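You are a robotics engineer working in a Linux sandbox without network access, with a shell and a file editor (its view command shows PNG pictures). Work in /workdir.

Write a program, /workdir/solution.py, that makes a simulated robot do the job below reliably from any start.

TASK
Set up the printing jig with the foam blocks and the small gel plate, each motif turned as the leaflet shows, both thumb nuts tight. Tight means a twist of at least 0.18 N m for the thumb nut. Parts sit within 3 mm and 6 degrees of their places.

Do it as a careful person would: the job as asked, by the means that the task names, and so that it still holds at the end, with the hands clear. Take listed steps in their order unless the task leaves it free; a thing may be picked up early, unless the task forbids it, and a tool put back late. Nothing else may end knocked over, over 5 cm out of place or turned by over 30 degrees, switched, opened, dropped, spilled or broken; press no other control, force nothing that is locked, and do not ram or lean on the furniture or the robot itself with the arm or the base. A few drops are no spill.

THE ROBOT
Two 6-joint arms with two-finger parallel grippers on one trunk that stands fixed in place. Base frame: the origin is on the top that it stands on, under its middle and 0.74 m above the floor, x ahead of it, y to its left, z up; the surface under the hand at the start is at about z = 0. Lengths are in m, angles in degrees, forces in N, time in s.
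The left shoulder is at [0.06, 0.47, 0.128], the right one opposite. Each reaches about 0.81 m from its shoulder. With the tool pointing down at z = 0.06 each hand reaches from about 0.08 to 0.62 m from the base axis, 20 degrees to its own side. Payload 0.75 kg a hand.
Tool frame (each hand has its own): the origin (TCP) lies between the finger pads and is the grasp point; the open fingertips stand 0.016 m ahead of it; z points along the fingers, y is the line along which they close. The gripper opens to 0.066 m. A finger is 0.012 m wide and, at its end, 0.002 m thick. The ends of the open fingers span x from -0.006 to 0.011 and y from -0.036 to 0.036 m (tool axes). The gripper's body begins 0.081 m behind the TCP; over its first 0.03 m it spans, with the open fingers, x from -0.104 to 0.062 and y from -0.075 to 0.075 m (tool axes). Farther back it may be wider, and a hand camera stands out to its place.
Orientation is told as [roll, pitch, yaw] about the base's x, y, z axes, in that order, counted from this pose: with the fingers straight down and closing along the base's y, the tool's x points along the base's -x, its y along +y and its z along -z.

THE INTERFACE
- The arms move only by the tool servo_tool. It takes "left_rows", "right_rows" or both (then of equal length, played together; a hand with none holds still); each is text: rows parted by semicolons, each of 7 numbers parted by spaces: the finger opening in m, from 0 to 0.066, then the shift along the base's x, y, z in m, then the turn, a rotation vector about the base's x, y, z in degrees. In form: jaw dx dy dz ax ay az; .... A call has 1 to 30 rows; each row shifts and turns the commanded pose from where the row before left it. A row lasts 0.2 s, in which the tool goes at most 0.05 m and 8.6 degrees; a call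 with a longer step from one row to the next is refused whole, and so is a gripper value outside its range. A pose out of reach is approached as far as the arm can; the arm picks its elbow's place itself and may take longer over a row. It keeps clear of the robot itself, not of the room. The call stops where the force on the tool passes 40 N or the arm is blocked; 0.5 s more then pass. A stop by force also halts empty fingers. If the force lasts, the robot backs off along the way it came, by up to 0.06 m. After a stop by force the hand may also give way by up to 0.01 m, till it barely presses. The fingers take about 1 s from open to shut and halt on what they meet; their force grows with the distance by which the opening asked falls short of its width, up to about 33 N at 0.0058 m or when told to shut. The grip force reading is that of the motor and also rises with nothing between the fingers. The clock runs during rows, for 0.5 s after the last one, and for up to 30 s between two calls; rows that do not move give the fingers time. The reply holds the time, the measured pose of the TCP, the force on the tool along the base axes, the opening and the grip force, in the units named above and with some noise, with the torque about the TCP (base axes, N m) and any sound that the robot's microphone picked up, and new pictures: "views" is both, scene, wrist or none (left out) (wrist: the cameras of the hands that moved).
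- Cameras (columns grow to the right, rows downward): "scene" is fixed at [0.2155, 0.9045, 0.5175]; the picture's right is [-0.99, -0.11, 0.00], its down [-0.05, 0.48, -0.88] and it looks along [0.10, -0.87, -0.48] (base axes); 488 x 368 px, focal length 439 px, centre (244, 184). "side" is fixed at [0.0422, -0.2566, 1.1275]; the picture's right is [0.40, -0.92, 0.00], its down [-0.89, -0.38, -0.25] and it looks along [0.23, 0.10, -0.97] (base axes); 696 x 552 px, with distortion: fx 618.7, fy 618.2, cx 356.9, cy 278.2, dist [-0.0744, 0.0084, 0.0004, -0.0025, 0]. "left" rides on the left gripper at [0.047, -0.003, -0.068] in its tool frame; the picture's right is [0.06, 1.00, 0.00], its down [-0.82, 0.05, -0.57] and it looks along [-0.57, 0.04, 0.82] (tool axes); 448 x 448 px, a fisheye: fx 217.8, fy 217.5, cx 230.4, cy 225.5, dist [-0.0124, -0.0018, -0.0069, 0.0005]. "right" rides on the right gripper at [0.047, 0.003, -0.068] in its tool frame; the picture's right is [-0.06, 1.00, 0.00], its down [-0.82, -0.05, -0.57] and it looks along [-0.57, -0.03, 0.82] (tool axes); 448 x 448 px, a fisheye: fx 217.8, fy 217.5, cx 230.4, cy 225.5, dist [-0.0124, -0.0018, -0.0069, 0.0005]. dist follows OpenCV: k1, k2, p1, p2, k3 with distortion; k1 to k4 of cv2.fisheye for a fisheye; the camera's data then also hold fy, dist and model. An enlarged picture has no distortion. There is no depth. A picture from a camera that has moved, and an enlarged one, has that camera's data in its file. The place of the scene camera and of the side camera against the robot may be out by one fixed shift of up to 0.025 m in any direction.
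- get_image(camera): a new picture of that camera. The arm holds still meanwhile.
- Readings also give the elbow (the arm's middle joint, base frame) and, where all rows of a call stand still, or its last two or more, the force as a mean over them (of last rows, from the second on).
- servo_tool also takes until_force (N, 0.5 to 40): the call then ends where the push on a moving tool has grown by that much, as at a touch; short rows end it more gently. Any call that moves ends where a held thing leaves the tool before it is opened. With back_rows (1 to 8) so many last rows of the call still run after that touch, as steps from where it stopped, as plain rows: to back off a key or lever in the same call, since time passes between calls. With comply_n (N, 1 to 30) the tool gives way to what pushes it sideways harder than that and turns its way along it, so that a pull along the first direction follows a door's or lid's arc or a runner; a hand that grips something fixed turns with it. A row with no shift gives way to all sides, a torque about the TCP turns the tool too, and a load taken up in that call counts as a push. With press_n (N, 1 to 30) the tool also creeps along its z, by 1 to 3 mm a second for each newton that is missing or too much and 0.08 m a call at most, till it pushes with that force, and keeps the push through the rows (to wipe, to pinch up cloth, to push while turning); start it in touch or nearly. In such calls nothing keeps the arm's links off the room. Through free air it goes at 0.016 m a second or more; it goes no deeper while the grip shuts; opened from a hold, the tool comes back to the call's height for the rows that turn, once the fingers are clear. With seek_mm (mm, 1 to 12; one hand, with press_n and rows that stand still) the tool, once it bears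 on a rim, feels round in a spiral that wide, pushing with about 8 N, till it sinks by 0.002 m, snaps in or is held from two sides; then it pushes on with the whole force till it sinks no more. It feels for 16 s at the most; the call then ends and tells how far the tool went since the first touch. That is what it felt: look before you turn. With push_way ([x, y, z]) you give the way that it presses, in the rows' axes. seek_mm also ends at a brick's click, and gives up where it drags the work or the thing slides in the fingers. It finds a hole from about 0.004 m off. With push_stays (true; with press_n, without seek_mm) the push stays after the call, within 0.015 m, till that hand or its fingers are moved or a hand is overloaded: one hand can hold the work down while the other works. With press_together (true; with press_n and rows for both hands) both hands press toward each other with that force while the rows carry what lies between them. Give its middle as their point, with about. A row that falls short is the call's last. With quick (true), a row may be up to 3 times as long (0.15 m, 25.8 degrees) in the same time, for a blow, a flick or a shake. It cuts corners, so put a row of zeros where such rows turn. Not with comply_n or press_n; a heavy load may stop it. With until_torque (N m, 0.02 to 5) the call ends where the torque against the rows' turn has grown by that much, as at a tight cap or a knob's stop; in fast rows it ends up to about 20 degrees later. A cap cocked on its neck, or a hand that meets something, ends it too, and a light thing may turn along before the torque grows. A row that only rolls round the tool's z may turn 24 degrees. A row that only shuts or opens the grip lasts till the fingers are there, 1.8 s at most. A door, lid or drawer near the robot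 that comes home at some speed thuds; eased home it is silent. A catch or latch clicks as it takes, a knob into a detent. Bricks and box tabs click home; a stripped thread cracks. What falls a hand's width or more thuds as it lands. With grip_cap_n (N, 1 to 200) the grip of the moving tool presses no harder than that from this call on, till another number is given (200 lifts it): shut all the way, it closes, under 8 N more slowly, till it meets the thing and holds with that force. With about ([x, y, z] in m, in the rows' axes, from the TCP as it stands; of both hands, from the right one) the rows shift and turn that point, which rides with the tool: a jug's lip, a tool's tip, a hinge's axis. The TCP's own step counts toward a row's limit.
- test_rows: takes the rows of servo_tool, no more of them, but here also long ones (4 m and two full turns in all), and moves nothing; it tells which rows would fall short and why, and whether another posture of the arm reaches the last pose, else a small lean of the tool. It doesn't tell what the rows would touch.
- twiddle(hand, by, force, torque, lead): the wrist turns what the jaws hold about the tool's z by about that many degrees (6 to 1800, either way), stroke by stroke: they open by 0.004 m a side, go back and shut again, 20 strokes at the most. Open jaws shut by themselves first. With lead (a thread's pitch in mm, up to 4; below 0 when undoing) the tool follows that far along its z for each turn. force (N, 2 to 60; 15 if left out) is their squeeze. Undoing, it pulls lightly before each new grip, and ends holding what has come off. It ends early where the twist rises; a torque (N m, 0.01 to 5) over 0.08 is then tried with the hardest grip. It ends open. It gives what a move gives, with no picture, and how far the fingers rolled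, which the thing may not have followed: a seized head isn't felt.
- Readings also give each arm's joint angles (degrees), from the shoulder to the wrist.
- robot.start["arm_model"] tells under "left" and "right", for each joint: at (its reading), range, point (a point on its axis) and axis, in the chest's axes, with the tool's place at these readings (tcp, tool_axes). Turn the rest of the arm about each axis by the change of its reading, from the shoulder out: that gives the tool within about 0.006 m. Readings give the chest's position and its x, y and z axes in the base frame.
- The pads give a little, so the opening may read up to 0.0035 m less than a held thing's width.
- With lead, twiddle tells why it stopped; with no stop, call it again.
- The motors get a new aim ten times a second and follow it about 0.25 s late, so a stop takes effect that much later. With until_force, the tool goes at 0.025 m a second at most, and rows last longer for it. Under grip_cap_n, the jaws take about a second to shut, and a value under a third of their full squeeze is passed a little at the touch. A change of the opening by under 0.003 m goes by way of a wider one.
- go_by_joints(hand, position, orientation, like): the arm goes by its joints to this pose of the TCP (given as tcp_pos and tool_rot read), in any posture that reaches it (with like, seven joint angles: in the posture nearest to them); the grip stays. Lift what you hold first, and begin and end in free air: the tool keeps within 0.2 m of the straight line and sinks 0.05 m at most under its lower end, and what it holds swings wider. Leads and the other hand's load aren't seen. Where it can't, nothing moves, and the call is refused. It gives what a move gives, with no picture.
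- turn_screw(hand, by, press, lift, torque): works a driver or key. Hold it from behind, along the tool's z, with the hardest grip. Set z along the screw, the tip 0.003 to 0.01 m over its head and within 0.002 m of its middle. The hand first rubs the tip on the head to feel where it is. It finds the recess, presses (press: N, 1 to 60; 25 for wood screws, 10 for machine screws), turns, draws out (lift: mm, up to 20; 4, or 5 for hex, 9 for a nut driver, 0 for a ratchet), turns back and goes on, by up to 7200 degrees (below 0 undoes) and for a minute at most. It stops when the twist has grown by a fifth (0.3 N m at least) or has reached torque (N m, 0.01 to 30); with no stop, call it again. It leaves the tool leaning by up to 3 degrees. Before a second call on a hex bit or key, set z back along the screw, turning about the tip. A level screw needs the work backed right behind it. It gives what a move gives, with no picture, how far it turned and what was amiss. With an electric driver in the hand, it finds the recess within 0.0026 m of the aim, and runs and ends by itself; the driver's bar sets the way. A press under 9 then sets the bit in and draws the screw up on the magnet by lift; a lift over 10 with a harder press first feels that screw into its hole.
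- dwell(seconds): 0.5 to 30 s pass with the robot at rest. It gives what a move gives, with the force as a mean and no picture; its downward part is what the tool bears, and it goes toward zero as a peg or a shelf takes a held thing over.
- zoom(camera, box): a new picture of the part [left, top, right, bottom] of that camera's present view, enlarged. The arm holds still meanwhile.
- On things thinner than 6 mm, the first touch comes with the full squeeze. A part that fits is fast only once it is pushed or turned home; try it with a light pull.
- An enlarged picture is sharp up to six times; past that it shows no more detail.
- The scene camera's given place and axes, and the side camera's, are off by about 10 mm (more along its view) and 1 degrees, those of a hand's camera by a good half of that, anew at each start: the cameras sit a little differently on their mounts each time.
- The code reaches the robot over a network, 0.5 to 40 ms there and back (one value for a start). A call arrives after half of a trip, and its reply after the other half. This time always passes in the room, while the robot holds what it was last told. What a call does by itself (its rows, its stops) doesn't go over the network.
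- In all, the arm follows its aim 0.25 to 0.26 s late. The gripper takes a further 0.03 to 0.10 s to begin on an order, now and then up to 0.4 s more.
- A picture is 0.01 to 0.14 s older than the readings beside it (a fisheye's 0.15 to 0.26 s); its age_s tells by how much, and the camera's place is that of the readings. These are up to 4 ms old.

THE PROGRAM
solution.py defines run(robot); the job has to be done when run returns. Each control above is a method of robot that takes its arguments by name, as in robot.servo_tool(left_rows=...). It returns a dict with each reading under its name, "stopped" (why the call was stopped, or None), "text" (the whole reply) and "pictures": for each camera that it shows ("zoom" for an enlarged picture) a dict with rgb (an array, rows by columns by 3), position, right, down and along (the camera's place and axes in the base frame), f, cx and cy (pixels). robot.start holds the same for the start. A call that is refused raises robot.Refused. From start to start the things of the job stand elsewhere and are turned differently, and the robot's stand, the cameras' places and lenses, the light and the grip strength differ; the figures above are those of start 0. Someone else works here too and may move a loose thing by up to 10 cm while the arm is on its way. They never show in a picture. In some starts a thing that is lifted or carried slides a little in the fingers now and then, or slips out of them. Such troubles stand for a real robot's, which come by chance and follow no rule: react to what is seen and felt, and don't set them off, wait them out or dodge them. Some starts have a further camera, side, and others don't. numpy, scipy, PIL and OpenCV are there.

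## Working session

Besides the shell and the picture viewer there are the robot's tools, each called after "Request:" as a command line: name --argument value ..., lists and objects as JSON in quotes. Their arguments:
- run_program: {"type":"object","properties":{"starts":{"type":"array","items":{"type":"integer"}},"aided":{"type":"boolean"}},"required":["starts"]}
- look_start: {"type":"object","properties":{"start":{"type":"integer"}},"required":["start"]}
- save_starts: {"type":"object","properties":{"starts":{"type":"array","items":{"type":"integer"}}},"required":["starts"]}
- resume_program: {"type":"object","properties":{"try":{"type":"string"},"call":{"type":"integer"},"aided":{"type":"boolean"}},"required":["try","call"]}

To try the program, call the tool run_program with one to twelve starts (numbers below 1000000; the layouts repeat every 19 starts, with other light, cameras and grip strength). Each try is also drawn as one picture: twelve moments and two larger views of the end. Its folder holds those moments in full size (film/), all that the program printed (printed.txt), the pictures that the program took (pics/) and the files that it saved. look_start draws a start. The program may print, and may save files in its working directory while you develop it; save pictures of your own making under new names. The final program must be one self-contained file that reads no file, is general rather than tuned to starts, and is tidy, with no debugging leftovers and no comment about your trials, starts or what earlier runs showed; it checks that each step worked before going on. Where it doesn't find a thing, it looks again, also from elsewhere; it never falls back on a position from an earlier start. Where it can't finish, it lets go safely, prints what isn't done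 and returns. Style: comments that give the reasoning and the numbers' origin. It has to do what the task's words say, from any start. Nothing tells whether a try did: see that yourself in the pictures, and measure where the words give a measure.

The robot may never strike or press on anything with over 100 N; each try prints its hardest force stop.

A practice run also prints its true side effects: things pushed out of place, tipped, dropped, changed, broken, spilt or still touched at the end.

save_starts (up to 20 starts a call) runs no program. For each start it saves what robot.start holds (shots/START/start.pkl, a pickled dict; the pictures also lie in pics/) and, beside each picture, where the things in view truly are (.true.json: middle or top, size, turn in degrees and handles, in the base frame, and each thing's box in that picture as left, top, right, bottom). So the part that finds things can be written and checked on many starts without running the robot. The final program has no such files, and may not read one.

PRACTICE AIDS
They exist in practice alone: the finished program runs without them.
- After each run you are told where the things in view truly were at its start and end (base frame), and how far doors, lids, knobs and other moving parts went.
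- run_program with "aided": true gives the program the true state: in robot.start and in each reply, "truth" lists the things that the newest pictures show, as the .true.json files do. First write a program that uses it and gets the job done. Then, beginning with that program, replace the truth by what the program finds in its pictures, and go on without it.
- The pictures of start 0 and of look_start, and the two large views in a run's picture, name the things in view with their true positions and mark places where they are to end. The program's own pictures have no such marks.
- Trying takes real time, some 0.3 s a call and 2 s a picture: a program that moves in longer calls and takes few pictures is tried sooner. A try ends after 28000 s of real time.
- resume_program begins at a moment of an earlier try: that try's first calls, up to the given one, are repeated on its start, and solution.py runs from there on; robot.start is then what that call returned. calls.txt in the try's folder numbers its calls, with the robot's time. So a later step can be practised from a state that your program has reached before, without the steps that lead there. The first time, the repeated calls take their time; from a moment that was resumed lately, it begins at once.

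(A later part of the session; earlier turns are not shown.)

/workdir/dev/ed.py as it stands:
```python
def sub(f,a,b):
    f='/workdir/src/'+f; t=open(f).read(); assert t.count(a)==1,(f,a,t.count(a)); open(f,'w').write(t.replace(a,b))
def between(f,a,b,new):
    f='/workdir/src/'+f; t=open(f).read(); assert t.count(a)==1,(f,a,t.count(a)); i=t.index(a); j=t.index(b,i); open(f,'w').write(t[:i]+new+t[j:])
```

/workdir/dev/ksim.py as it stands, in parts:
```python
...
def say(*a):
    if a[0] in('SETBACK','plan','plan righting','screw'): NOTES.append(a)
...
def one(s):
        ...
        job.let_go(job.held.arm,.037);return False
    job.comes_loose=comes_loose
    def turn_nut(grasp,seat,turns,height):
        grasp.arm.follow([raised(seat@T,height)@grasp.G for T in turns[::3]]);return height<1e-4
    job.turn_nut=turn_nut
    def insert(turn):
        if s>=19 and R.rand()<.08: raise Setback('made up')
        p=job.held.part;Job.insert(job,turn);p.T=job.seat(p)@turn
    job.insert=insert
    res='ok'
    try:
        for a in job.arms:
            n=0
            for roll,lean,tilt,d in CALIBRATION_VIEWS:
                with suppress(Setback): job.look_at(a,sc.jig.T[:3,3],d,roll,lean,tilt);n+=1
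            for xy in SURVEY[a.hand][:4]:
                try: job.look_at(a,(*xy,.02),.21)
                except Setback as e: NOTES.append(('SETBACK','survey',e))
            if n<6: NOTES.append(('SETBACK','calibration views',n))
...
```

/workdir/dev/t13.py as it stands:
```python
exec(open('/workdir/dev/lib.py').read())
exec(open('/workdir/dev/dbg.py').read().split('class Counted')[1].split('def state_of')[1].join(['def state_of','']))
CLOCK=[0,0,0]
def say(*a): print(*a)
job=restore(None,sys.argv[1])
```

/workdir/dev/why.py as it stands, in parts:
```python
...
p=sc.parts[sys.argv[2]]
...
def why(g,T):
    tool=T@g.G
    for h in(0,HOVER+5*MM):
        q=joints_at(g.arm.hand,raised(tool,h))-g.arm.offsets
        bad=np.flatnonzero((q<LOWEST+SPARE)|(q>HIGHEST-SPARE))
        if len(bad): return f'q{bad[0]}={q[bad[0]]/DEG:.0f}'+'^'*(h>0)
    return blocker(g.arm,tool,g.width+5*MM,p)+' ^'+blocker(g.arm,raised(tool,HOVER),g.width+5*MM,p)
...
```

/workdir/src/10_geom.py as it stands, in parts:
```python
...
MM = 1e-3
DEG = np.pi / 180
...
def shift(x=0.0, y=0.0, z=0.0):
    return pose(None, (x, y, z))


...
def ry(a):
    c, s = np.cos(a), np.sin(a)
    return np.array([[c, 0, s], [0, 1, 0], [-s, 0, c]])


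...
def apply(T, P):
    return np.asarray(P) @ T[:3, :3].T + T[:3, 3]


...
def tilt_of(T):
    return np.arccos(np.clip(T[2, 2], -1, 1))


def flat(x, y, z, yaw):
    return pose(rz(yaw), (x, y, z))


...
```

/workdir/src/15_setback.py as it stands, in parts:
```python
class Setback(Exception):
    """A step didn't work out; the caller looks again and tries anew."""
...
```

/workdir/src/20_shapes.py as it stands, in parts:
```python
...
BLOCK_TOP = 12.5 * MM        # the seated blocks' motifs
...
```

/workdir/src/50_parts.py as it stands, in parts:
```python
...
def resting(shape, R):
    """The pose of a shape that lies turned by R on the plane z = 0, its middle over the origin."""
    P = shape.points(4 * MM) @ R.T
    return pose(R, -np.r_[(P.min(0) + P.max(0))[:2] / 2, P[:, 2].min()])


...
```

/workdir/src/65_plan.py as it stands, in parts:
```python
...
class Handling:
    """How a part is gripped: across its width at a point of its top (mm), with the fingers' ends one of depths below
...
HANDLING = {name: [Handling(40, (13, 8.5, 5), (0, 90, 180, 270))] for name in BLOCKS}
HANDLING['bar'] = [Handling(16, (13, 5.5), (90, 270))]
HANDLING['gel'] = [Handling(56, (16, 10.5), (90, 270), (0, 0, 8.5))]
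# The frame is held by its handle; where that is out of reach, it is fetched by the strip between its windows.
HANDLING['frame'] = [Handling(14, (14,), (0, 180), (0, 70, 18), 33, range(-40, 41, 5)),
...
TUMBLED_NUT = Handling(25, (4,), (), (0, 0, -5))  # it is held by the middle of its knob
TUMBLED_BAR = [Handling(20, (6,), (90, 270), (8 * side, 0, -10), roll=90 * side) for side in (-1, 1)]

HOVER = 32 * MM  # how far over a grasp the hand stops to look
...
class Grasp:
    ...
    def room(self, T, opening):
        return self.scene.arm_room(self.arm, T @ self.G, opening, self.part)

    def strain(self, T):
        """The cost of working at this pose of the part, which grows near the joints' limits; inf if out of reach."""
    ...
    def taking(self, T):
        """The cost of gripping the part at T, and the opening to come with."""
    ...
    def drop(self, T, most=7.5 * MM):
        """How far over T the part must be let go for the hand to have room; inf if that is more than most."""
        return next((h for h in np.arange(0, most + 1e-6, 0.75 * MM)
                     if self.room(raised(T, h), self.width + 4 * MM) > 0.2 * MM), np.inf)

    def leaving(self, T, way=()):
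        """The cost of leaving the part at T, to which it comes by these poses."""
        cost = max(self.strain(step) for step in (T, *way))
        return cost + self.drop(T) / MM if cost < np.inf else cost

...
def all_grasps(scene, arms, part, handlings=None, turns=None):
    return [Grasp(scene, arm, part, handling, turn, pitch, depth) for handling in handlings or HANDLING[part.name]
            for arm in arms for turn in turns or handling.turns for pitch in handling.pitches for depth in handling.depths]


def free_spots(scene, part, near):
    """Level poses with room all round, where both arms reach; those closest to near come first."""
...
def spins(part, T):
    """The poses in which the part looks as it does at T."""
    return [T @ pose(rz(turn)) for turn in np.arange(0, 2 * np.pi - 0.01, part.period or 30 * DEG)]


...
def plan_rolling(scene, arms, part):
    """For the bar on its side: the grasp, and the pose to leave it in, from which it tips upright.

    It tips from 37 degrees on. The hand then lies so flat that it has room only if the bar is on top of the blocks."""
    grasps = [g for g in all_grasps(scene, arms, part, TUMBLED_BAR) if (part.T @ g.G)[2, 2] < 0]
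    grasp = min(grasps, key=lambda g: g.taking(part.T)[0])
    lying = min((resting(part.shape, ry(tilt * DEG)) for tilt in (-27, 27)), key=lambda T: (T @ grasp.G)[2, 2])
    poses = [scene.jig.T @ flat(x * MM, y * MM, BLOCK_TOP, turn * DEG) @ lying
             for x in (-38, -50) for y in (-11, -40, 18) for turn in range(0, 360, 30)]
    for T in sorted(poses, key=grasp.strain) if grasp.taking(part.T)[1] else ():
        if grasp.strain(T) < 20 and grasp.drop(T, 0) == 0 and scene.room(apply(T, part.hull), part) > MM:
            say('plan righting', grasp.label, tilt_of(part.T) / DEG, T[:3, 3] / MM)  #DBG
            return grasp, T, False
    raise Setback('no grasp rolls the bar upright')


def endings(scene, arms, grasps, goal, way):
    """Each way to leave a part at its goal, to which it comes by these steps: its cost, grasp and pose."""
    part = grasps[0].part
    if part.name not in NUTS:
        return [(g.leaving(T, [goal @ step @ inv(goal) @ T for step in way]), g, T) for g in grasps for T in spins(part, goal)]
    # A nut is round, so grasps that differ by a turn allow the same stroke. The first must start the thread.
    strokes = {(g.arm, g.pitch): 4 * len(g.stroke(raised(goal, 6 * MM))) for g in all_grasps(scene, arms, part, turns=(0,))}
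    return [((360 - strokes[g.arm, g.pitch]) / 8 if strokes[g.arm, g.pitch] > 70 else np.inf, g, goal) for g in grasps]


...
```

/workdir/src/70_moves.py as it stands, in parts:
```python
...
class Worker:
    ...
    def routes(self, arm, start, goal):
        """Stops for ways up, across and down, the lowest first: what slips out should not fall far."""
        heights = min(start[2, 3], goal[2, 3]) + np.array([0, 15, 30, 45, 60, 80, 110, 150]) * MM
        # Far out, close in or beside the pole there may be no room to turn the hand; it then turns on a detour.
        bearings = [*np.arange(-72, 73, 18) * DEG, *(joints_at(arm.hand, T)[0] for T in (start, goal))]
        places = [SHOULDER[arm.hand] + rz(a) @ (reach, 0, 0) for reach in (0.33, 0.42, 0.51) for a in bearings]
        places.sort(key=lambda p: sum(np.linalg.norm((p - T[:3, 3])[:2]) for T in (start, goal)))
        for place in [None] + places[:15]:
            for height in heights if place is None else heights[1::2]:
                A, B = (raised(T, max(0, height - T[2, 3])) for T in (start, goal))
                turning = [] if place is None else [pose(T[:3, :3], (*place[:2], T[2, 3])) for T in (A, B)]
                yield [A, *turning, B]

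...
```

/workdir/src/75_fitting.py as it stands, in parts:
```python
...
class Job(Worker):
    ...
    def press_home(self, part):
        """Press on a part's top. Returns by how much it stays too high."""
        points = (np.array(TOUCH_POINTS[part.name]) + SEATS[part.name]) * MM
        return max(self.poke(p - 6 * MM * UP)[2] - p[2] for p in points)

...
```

```bash
cd /workdir && cat dev/why.py; export OMP_NUM_THREADS=1; time python3 dev/ksim.py list 35 42 126 70 106 7 14 21 28 49 56 63
```

```text
"""why.py SEED|STATE PART : why each grasp fails"""
import sys
if sys.argv[1].isdigit():
    sys.argv=[sys.argv[0],sys.argv[1],sys.argv[2]]
    exec(open('/workdir/dev/ksim.py').read().rsplit("if __name__",1)[0])
    s=int(sys.argv[1]);R=np.random.RandomState(s);job=Job(Fake(start_of(s%19)));sc=job.scene=layout(s,R)
    for a in job.arms: a.offsets=R.randn(6)*[.5,.5,.5,1.5,1.5,1.5]*DEG
    if os.path.exists(f'/tmp/ks_{s}.pkl'):
        for n,T in pickle.load(open(f'/tmp/ks_{s}.pkl','rb')).items():
            sc.parts[n].T=T
        for n in SEATS:
            if n==sys.argv[2]: break
            sc.parts[n].T=job.seat(sc.parts[n]);sc.fitted.append(sc.parts[n])
else:
    exec(open('/workdir/dev/t13.py').read());sc=job.scene
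p=sc.parts[sys.argv[2]]
def blocker(arm,T,opening,*but):
    q = joints_at(arm.hand, T)
    upper_end = SHOULDER[arm.hand] + rz(q[0]) @ ry(q[1]) @ (0, 0, UPPER_ARM[2])
    forearm = np.linspace(chain(arm.hand, q)[0], apply(T, (0, 0, -HAND)), 7)
    G=dict(finger=apply(T,np.vstack(both_fingers(FINGER_POINTS, opening))),hand=apply(T,HAND_POINTS),upper=(upper_end-(0,.055,0))[None],fore=forearm-(.035,0,0))
    O=list(zip(['robot','walls','rails','leaflet'],sc.fixed))+[(n,(o.shape,o.T)) for n,o in sc.parts.items() if o.T is not None and o not in but]
    r=[(sh.distance(apply(inv(P),pts)).min(),g,n) for g,pts in G.items() for n,(sh,P) in O]+[((pts[:,2]-sc.ground(pts)).min(),g,'ground') for g,pts in G.items()]
    d,g,n=min(r);return f'{g}/{n} {d/MM:.0f}'
def why(g,T):
    tool=T@g.G
    for h in(0,HOVER+5*MM):
        q=joints_at(g.arm.hand,raised(tool,h))-g.arm.offsets
        bad=np.flatnonzero((q<LOWEST+SPARE)|(q>HIGHEST-SPARE))
        if len(bad): return f'q{bad[0]}={q[bad[0]]/DEG:.0f}'+'^'*(h>0)
    return blocker(g.arm,tool,g.width+5*MM,p)+' ^'+blocker(g.arm,raised(tool,HOVER),g.width+5*MM,p)
if __name__=='__main__':
  print(p.T[:3,3],yaw_of(p.T)/DEG,tilt_of(p.T)/DEG,'board',sc.board,'jig',sc.jig.T[:2,3],yaw_of(sc.jig.T)/DEG)
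  for g in all_grasps(sc,job.arms,p):
    a,b=why(g,p.T),why(g,job.seat(p))
    if not(a.startswith('q2') and (b.startswith('q2') or p.name in NUTS)): print(g.label,a,'|',b if p.name not in NUTS else '')
35 FAIL bar: no grasp rolls the bar upright at [0.36 0.5  0.01] jig [ 0.28 -0.03] 71 board [ 0.47 -0.05] [] room 17 elbow 30 relays 0 10s 12 ['no grasp rolls the bar upright', 'no grasp rolls the bar upright']
42 FAIL bar: no grasp rolls the bar upright at [0.1  0.04 0.01] jig [ 0.32 -0.05] 177 board [ 0.42 -0.05] [] room 12 elbow 32 relays 0 13s 12 ['no grasp rolls the bar upright', 'no grasp rolls the bar upright']
126 FAIL bar: no grasp rolls the bar upright at [0.34 0.07 0.01] jig [ 0.31 -0.05] -77 board [ 0.42 -0.05] [] room 16 elbow 30 relays 0 14s 12 ['no grasp rolls the bar upright', 'no grasp rolls the bar upright']
70 FAIL bar: no grasp brings the bar to its place at [ 0.32 -0.09  0.04] jig [ 0.31 -0.  ] 85 board [0.42 0.  ] [] room -4 elbow 32 relays 1 20s 5 ['no grasp brings the bar to its place', 'no grasp brings the bar to its place']
106 FAIL bar: no grasp brings the bar to its place at [0.23 0.05 0.04] jig [0.31 0.02] -29 board [0.42 0.  ] [] room 17 elbow 33 relays 0 24s 6 ['no grasp brings the bar to its place', 'no grasp brings the bar to its place']
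7 FAIL bar: no grasp brings the bar to its place at [0.31 0.03 0.04] jig [ 0.34 -0.05] -78 board [ 0.47 -0.05] [] room 21 elbow 30 relays 0 23s 6 ['no grasp brings the bar to its place', 'no grasp brings the bar to its place']
14 FAIL bar: no grasp brings the bar to its place at [0.35 0.08 0.04] jig [ 0.39 -0.  ] -71 board [0.47 0.  ] [] room 25 elbow 29 relays 0 20s 6 ['no grasp brings the bar to its place', 'no grasp brings the bar to its place']
21 FAIL bar: no grasp brings the bar to its place at [ 0.18 -0.11  0.04] jig [ 0.25 -0.06] 30 board [ 0.47 -0.05] [] room 10 elbow 34 relays 3 34s 6 ['no grasp brings the bar to its place', 'no grasp brings the bar to its place']
28 FAIL bar: no grasp brings the bar to its place at [0.3  0.05 0.04] jig [ 0.31 -0.04] -90 board [ 0.47 -0.05] [] room 11 elbow 39 relays 1 24s 5 ['no grasp brings the bar to its place', 'no grasp brings the bar to its place']
49 FAIL bar: no grasp brings the bar to its place at [0.22 0.04 0.04] jig [ 0.23 -0.05] -90 board [ 0.42 -0.05] [] room 5 elbow 40 relays 1 35s 5 ['no grasp brings the bar to its place', 'no grasp brings the bar to its place']
56 FAIL bar: no grasp brings the bar to its place at [0.39 0.1  0.04] jig [0.36 0.02] -115 board [0.47 0.  ] [] room 10 elbow 28 relays 1 17s 5 ['no grasp brings the bar to its place', 'no grasp brings the bar to its place']
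63 FAIL bar: no grasp brings the bar to its place at [0.24 0.08 0.04] jig [ 0.25 -0.01] -90 board [0.42 0.  ] [] room 11 elbow 34 relays 1 25s 5 ['no grasp brings the bar to its place', 'no grasp brings the bar to its place']
bad 12
real	2m14.172s
user	4m18.920s
sys	0m0.174s
```

```bash
cd /workdir && python3 - <<'E'
t=open('dev/ksim.py').read()
t=t.replace("    job.insert=insert\n","    job.insert=insert\n    job.press_home=lambda p:0*Job.press_home(job,p)\n")
open('dev/ksim.py','w').write(t)
E
cat > dev/t26.py <<'E'
import sys
sys.argv=[sys.argv[0],sys.argv[1],'bar']
exec(open('/workdir/dev/why.py').read().rsplit("if __name__",1)[0])
print(p.T[:3,3],np.arctan2(p.T[1,1],p.T[0,1])/DEG)
for g in all_grasps(sc,job.arms,p,TUMBLED_BAR):
    if (p.T@g.G)[2,2]<0:
        lying = min((resting(p.shape, ry(tilt * DEG)) for tilt in (-27, 27)), key=lambda T: (T @ g.G)[2, 2])
        poses = [sc.jig.T @ flat(x * MM, y * MM, BLOCK_TOP, turn * DEG) @ lying for x in (-38, -50) for y in (-11, -40, 18) for turn in range(0, 360, 30)]
        print(g.label,why(g,p.T),g.taking(p.T)[0],sum(g.strain(T)<20 for T in poses),sum(g.strain(T)<20 and g.drop(T,0)==0 for T in poses))
E
export OMP_NUM_THREADS=1; for s in 35 42 126; do python3 dev/t26.py $s; done
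```

```text
[0.36 0.5  0.01] 107.7426883940656
('left', 90, -30, 6) finger/ground 8 ^finger/ground 40 3.5999999999999996 27 0
('left', 90, -20, 6) finger/ground 8 ^finger/ground 40 2.4 28 0
('left', 90, -10, 6) finger/ground 9 ^finger/ground 41 1.2 25 0
('left', 90, 0, 6) finger/ground 10 ^finger/ground 42 0.0 34 0
('left', 90, 10, 6) finger/ground 9 ^finger/ground 41 1.2 32 0
('left', 90, 20, 6) finger/ground 8 ^finger/ground 40 2.4 29 0
('left', 90, 30, 6) finger/ground 8 ^finger/ground 40 3.5999999999999996 35 0
('left', 270, -30, 6) finger/ground 8 ^finger/ground 40 3.5999999999999996 25 0
('left', 270, -20, 6) finger/ground 8 ^finger/ground 40 2.4 20 0
('left', 270, -10, 6) finger/ground 9 ^finger/ground 41 1.2 28 0
('left', 270, 0, 6) finger/ground 10 ^finger/ground 42 0.0 33 0
('left', 270, 10, 6) finger/ground 9 ^finger/ground 41 1.2 26 0
('left', 270, 20, 6) finger/ground 8 ^finger/ground 40 2.4 34 0
('left', 270, 30, 6) finger/ground 8 ^finger/ground 40 3.5999999999999996 33 0
('right', 90, -30, 6) q1=75 inf 48 0
('right', 90, -20, 6) q1=74 inf 39 6
('right', 90, -10, 6) q1=74 inf 48 10
('right', 90, 0, 6) q1=74 inf 48 10
('right', 90, 10, 6) q1=74 inf 40 8
('right', 90, 20, 6) q1=75 inf 48 6
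('right', 90, 30, 6) q1=76 inf 45 0
('right', 270, -30, 6) q1=75 inf 47 2
('right', 270, -20, 6) q1=75 inf 48 10
('right', 270, -10, 6) q1=74 inf 40 6
('right', 270, 0, 6) q1=74 inf 48 10
('right', 270, 10, 6) q1=74 inf 48 11
('right', 270, 20, 6) q1=74 inf 40 0
('right', 270, 30, 6) q1=75 inf 48 0
[0.09 0.04 0.01] -51.1590862824104
('left', 90, -30, 6) hand/robot -17 ^hand/robot -1 inf 19 0
('left', 90, -20, 6) hand/robot -12 ^hand/robot 0 inf 26 2
('left', 90, -10, 6) hand/robot -14 ^hand/robot -3 inf 27 2
('left', 90, 0, 6) hand/robot -9 ^hand/robot 1 inf 30 3
('left', 90, 10, 6) hand/robot -5 ^hand/robot 2 inf 33 2
('left', 90, 20, 6) hand/robot -2 ^hand/robot -2 inf 29 0
('left', 90, 30, 6) hand/robot 0 ^hand/robot 6 inf 32 0
('left', 270, -30, 6) hand/robot -3 ^hand/robot -3 inf 26 0
('left', 270, -20, 6) hand/robot 0 ^hand/robot 1 inf 26 4
('left', 270, -10, 6) hand/robot -4 ^hand/robot -2 inf 31 4
('left', 270, 0, 6) hand/robot -9 ^hand/robot -1 inf 31 3
('left', 270, 10, 6) hand/robot -12 ^hand/robot 4 inf 33 4
('left', 270, 20, 6) hand/robot -17 ^hand/robot -2 inf 34 0
('left', 270, 30, 6) hand/robot -15 ^hand/robot -0 inf 24 0
('right', 90, -30, 6) q1=67 inf 34 0
('right', 90, -20, 6) hand/robot -12 ^fore/robot -0 inf 38 0
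('right', 90, -10, 6) hand/robot -14 ^hand/robot -3 inf 40 0
('right', 90, 0, 6) hand/robot -9 ^hand/robot 1 inf 37 2
('right', 90, 10, 6) hand/robot -5 ^hand/robot 2 inf 39 0
('right', 90, 20, 6) hand/robot -2 ^hand/robot -2 inf 39 0
('right', 90, 30, 6) hand/robot 0 ^hand/robot 6 inf 34 0
('right', 270, -30, 6) hand/robot -3 ^hand/robot -3 inf 33 0
('right', 270, -20, 6) hand/robot 0 ^hand/robot 1 inf 40 0
('right', 270, -10, 6) hand/robot -4 ^hand/robot -2 inf 40 0
('right', 270, 0, 6) hand/robot -9 ^hand/robot -1 inf 36 2
('right', 270, 10, 6) hand/robot -12 ^hand/robot 4 inf 40 0
('right', 270, 20, 6) hand/robot -17 ^fore/robot -4 inf 40 0
('right', 270, 30, 6) q1=72 inf 38 0
[0.34 0.07 0.01] 15.306974260962981
('left', 90, -30, 6) finger/jig -3 ^finger/jig 18 inf 37 0
('left', 90, -20, 6) finger/jig -2 ^finger/jig 18 inf 39 6
('left', 90, -10, 6) finger/jig -2 ^finger/jig 19 inf 37 4
('left', 90, 0, 6) finger/jig -2 ^finger/jig 20 inf 37 7
('left', 90, 10, 6) finger/jig -2 ^finger/jig 19 inf 40 6
('left', 90, 20, 6) finger/jig -2 ^finger/jig 19 inf 38 2
('left', 90, 30, 6) finger/jig -3 ^finger/jig 18 inf 36 0
('left', 270, -30, 6) finger/jig -3 ^finger/jig 18 inf 31 0
('left', 270, -20, 6) finger/jig -1 ^finger/jig 18 inf 35 7
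('left', 270, -10, 6) finger/jig -2 ^finger/jig 19 inf 39 8
('left', 270, 0, 6) finger/jig -2 ^finger/jig 20 inf 37 7
('left', 270, 10, 6) finger/jig -2 ^finger/jig 19 inf 38 6
('left', 270, 20, 6) finger/jig -2 ^finger/jig 19 inf 38 0
('left', 270, 30, 6) finger/jig -4 ^finger/jig 18 inf 38 0
('right', 90, -30, 6) finger/jig -3 ^finger/jig 18 inf 38 0
('right', 90, -20, 6) finger/jig -2 ^finger/jig 18 inf 36 2
('right', 90, -10, 6) q1=67 inf 43 2
('right', 90, 0, 6) q1=70 inf 40 3
('right', 90, 10, 6) q1=70 inf 38 2
('right', 90, 20, 6) q1=71 inf 41 2
('right', 90, 30, 6) q1=73 inf 39 0
('right', 270, -30, 6) q1=73 inf 39 0
('right', 270, -20, 6) q1=71 inf 42 2
('right', 270, -10, 6) q1=70 inf 38 3
('right', 270, 0, 6) q1=69 inf 40 1
('right', 270, 10, 6) q2=26 inf 44 2
('right', 270, 20, 6) finger/jig -2 ^finger/jig 19 inf 38 0
('right', 270, 30, 6) finger/jig -4 ^finger/jig 18 inf 40 0
```

```bash
cd /workdir && python3 - <<'E'
exec(open('/workdir/dev/ed.py').read())
sub('65_plan.py',"""HANDLING['bar'] = [Handling(16, (13, 5.5), (90, 270))]
HANDLING['gel'] = [Handling(56, (16, 10.5), (90, 270), (0, 0, 8.5))]
""","""# Bar and gel plate are held off their middle, where they may droop, only if something lies too close beside them.
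HANDLING['bar'] = [Handling(16, (13, 5.5), (90, 270), (0, y, 0), cost=abs(y) / 2) for y in (0, -40, 40)]
HANDLING['gel'] = [Handling(56, (16, 10.5), (90, 270), (0, y, 8.5), 18 + abs(y) / 2, cost=1.5 * abs(y)) for y in (0, -30, 30)]
""")
sub('65_plan.py',"""TUMBLED_BAR = [Handling(20, (6,), (90, 270), (8 * side, 0, -10), roll=90 * side) for side in (-1, 1)]
""","""TUMBLED_BAR = [Handling(20, (6,), (90, 270), (8 * side, y, -10), roll=90 * side, cost=abs(y) / 2)
               for side in (-1, 1) for y in (0, -40, 40)]
""")
between('65_plan.py',"    grasps = [g for g in all_grasps(scene, arms, part, TUMBLED_BAR)","def endings","""    taking = {g: g.taking(part.T)[0] for g in all_grasps(scene, arms, part, TUMBLED_BAR) if (part.T @ g.G)[2, 2] < 0}
    grasps = sorted((g for g in taking if taking[g] < np.inf), key=taking.get)
    for grasp in grasps[:8]:
        lying = min((resting(part.shape, ry(tilt * DEG)) for tilt in (-27, 27)), key=lambda T: (T @ grasp.G)[2, 2])
        poses = [scene.jig.T @ flat(x * MM, y * MM, BLOCK_TOP, turn * DEG) @ lying
                 for x in (-38, -50) for y in (-11, -40, 18) for turn in range(0, 360, 30)]
        for T in sorted(poses, key=grasp.strain):
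            if grasp.strain(T) < 20 and grasp.drop(T, 0) == 0 and scene.room(apply(T, part.hull), part) > MM:
                say('plan righting', grasp.label, tilt_of(part.T) / DEG, T[:3, 3] / MM)  #DBG
                return grasp, T, False
    # Else it is taken, still on its side, to where the other arm can try.
    lying = shift(z=part.shape.low[2]) @ resting(part.shape, ry(np.copysign(90, -part.T[2, 0]) * DEG))
    for spot in islice(free_spots(scene, part, (0.3, 0.1)), 20):
        for grasp in grasps[:4]:
            for T in spins(part, spot):
                if grasp.leaving(T @ lying) < 10:
                    say('plan righting', grasp.label, 'relay', T[:3, 3] / MM)  #DBG
                    return grasp, T @ lying, False
    raise Setback('no grasp rolls the bar upright')


""")
E
export OMP_NUM_THREADS=1; time python3 dev/ksim.py list 35 42 126 70 106 7 14 21 28 49 56 63
```

```text
35 FAIL bar: it does not go in at [0.33 0.16 0.01] jig [ 0.28 -0.03] 71 board [ 0.47 -0.05] [] room 17 elbow 30 relays 12 22s 0 []
42 ok ['r0:332', 'r0:332'] room 4 elbow 28 relays 1 32s 0 []
126 FAIL bar: no grasp rolls the bar upright at [0.34 0.07 0.01] jig [ 0.31 -0.05] -77 board [ 0.42 -0.05] [] room 16 elbow 30 relays 0 21s 12 ['no grasp rolls the bar upright', 'no grasp rolls the bar upright']
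70 FAIL other nut: the right arm has no clear way to [ 0.2  -0.29  0.06] at [ 0.19 -0.29  0.02] jig [ 0.31 -0.  ] 85 board [0.42 0.  ] ['l0:332'] room -4 elbow 32 relays 3 61s 12 ['the right arm has no clear way to [ 0.2  -0.29  0.06]', 'the right arm has no clear way to [ 0.2  -0.29  0.06]']
106 ok ['l0:332', 'l0:332'] room 3 elbow 33 relays 5 50s 2 ['the right arm has no clear way to [ 0.18 -0.31  0.06]', 'the right arm has no clear way to [ 0.18 -0.31  0.06]']
7 ok ['r0:332', 'l0:332'] room 13 elbow 30 relays 2 27s 0 []
14 ok ['r-20:148', 'l0:332'] room 5 elbow 28 relays 2 24s 0 []
21 ok ['r0:332', 'l0:224'] room 5 elbow 34 relays 3 35s 0 []
28 ok ['r0:332', 'l0:332'] room 11 elbow 28 relays 3 34s 4 ['the right arm has no clear way to [ 0.38 -0.1   0.08]', 'the right arm has no clear way to [ 0.38 -0.1   0.08]']
49 ok ['r0:332', 'l0:332'] room 5 elbow 40 relays 4 41s 0 []
56 ok ['r0:332', 'l-5:188'] room 5 elbow 28 relays 2 26s 0 []
63 ok ['r0:332', 'l0:332'] room 11 elbow 28 relays 2 32s 0 []
bad 3
real	3m32.630s
user	6m43.123s
sys	0m0.234s
```

```bash
cd /workdir && python3 - <<'E'
exec(open('/workdir/dev/ed.py').read())
sub('70_moves.py',"heights if place is None else heights[1::2]:","heights if place is None else heights[[0, 1, 3, 5, 7]]:")
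sub('65_plan.py',"""    for spot in islice(free_spots(scene, part, (0.3, 0.1)), 20):
        for grasp in grasps[:4]:
            for T in spins(part, spot):
                if grasp.leaving(T @ lying) < 10:
                    say('plan righting', grasp.label, 'relay', T[:3, 3] / MM)  #DBG
                    return grasp, T @ lying, False
""","""    for T in (T @ lying for spot in islice(free_spots(scene, part, (0.25, 0)), 40) for T in spins(part, spot)):
        for grasp in grasps[:4]:
            if grasp.leaving(T) < 10 and any(g.strain(T) < 10 for g in taking if g.arm is not grasp.arm and not g.cost):
                say('plan righting', grasp.label, 'relay', T[:3, 3] / MM)  #DBG
                return grasp, T, False
""")
E
export OMP_NUM_THREADS=1; time python3 dev/ksim.py list 35 70 106 28; python3 dev/ksim.py 28 | tail -22
```

```text
35 ok ['r0:332', 'r0:332'] room 4 elbow 30 relays 3 28s 1 ['the right arm has no clear way to [ 0.28 -0.06  0.1 ]']
70 ok ['l0:332', 'r0:332'] room -4 elbow 32 relays 3 33s 0 []
106 ok ['l0:332', 'l0:332'] room 3 elbow 33 relays 3 33s 0 []
28 ok ['r0:332', 'l0:332'] room 11 elbow 28 relays 3 32s 0 []
bad 0
plan tree ('left', 180, 10, 8.5) 3.45 True
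plan heart ('left', 180, 0, 8.5) 2.25 True
plan fish ('left', 270, 0, 8.5) 2.705009829362441 True
plan house ('left', 0, 0, 5) 9.25 True
plan boat ('left', 90, 0, 8.5) 2.25 True
SETBACK made up
plan boat ('left', 270, 0, 8.5) 7.25 True
plan moon ('left', 0, 0, 5) 9.25 True
plan righting ('left', 90, 0, 6) 90.0 [296.96  -5.8   61.95]
plan bar ('right', 90, 10, 5.5) 13.17653715072716 True
plan bar ('left', 270, 0, 5.5) 9.76138924899059 True
plan gel ('left', 90, 0, 16) 27.75 [160. -40.  13.]
plan gel ('right', 270, 0, 10.5) 2.75 True
plan frame ('right', 0, 0, 14) 0.0 True
plan nut ('right', 0, 0, 8) 3.5 True
screw ('right', 0, 0, 8) 332
plan other nut ('right', 210, 5, 8) 53.36194404113414 [240. 100.  22.]
plan other nut ('left', 0, 0, 8) 3.5 True
screw ('left', 0, 0, 8) 332
ok
real	1m5.826s
user	2m5.920s
sys	0m0.163s
```

```bash
cd /workdir && cat res.sh build.py dev/_main.py dev/main_res.py; ls runs/033_start58/ | head -30
```

```text
#!/bin/sh
# res.sh state.pkl [main]
sed "s#@STATE@#/workdir/runs/$1#" ${2:-dev/main_res.py} > dev/_main.py && python3 build.py dev/_main.py
"""build.py [final | main.py]: joins src/*.py into solution.py"""
import glob,sys,re
arg=sys.argv[1] if len(sys.argv)>1 else None
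files=sorted(glob.glob('/workdir/src/[0-8]*.py'))
files+=[arg] if arg and arg!='final' else sorted(glob.glob('/workdir/src/9*.py'))
text=''.join(open(f).read() for f in files)
if arg=='final':
    text=''.join(l for l in text.splitlines(True) if '#DBG' not in l)
else:
    text+='\n\n'+open('/workdir/dev/dbg.py').read()
compile(text,'solution.py','exec')
open('/workdir/solution.py','w').write(text);print(len(text.splitlines()),'lines')


def run(robot):
    job = restore(Counted(robot), '/workdir/runs/019_start1/state_frame_242.pkl')
    try:
        for name in SEATS:
            if job.scene.parts[name] not in job.scene.fitted:
                job.fit_part(job.scene.parts[name])
                dump(job)
        job.use(None)
        say('END')
    except Exception:
        say(traceback.format_exc())
        print(traceback.format_exc()[-300:])


def run(robot):
    job = restore(Counted(robot), '@STATE@')
    try:
        for name in SEATS:
            if job.scene.parts[name] not in job.scene.fitted:
                job.fit_part(job.scene.parts[name])
                dump(job)
        job.use(None)
        say('END')
    except Exception:
        say(traceback.format_exc())
        print(traceback.format_exc()[-300:])
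calls.txt
film
film.png
log.pkl
pics
printed.txt
say.txt
solution.py
state_0_47.pkl
state_10_381.pkl
state_1_63.pkl
state_2_80.pkl
state_3_94.pkl
state_4_108.pkl
state_5_125.pkl
state_6_139.pkl
state_7_165.pkl
state_8_188.pkl
state_9_210.pkl
```

```bash
cd /workdir && python3 build.py
```

```text
1971 lines
```

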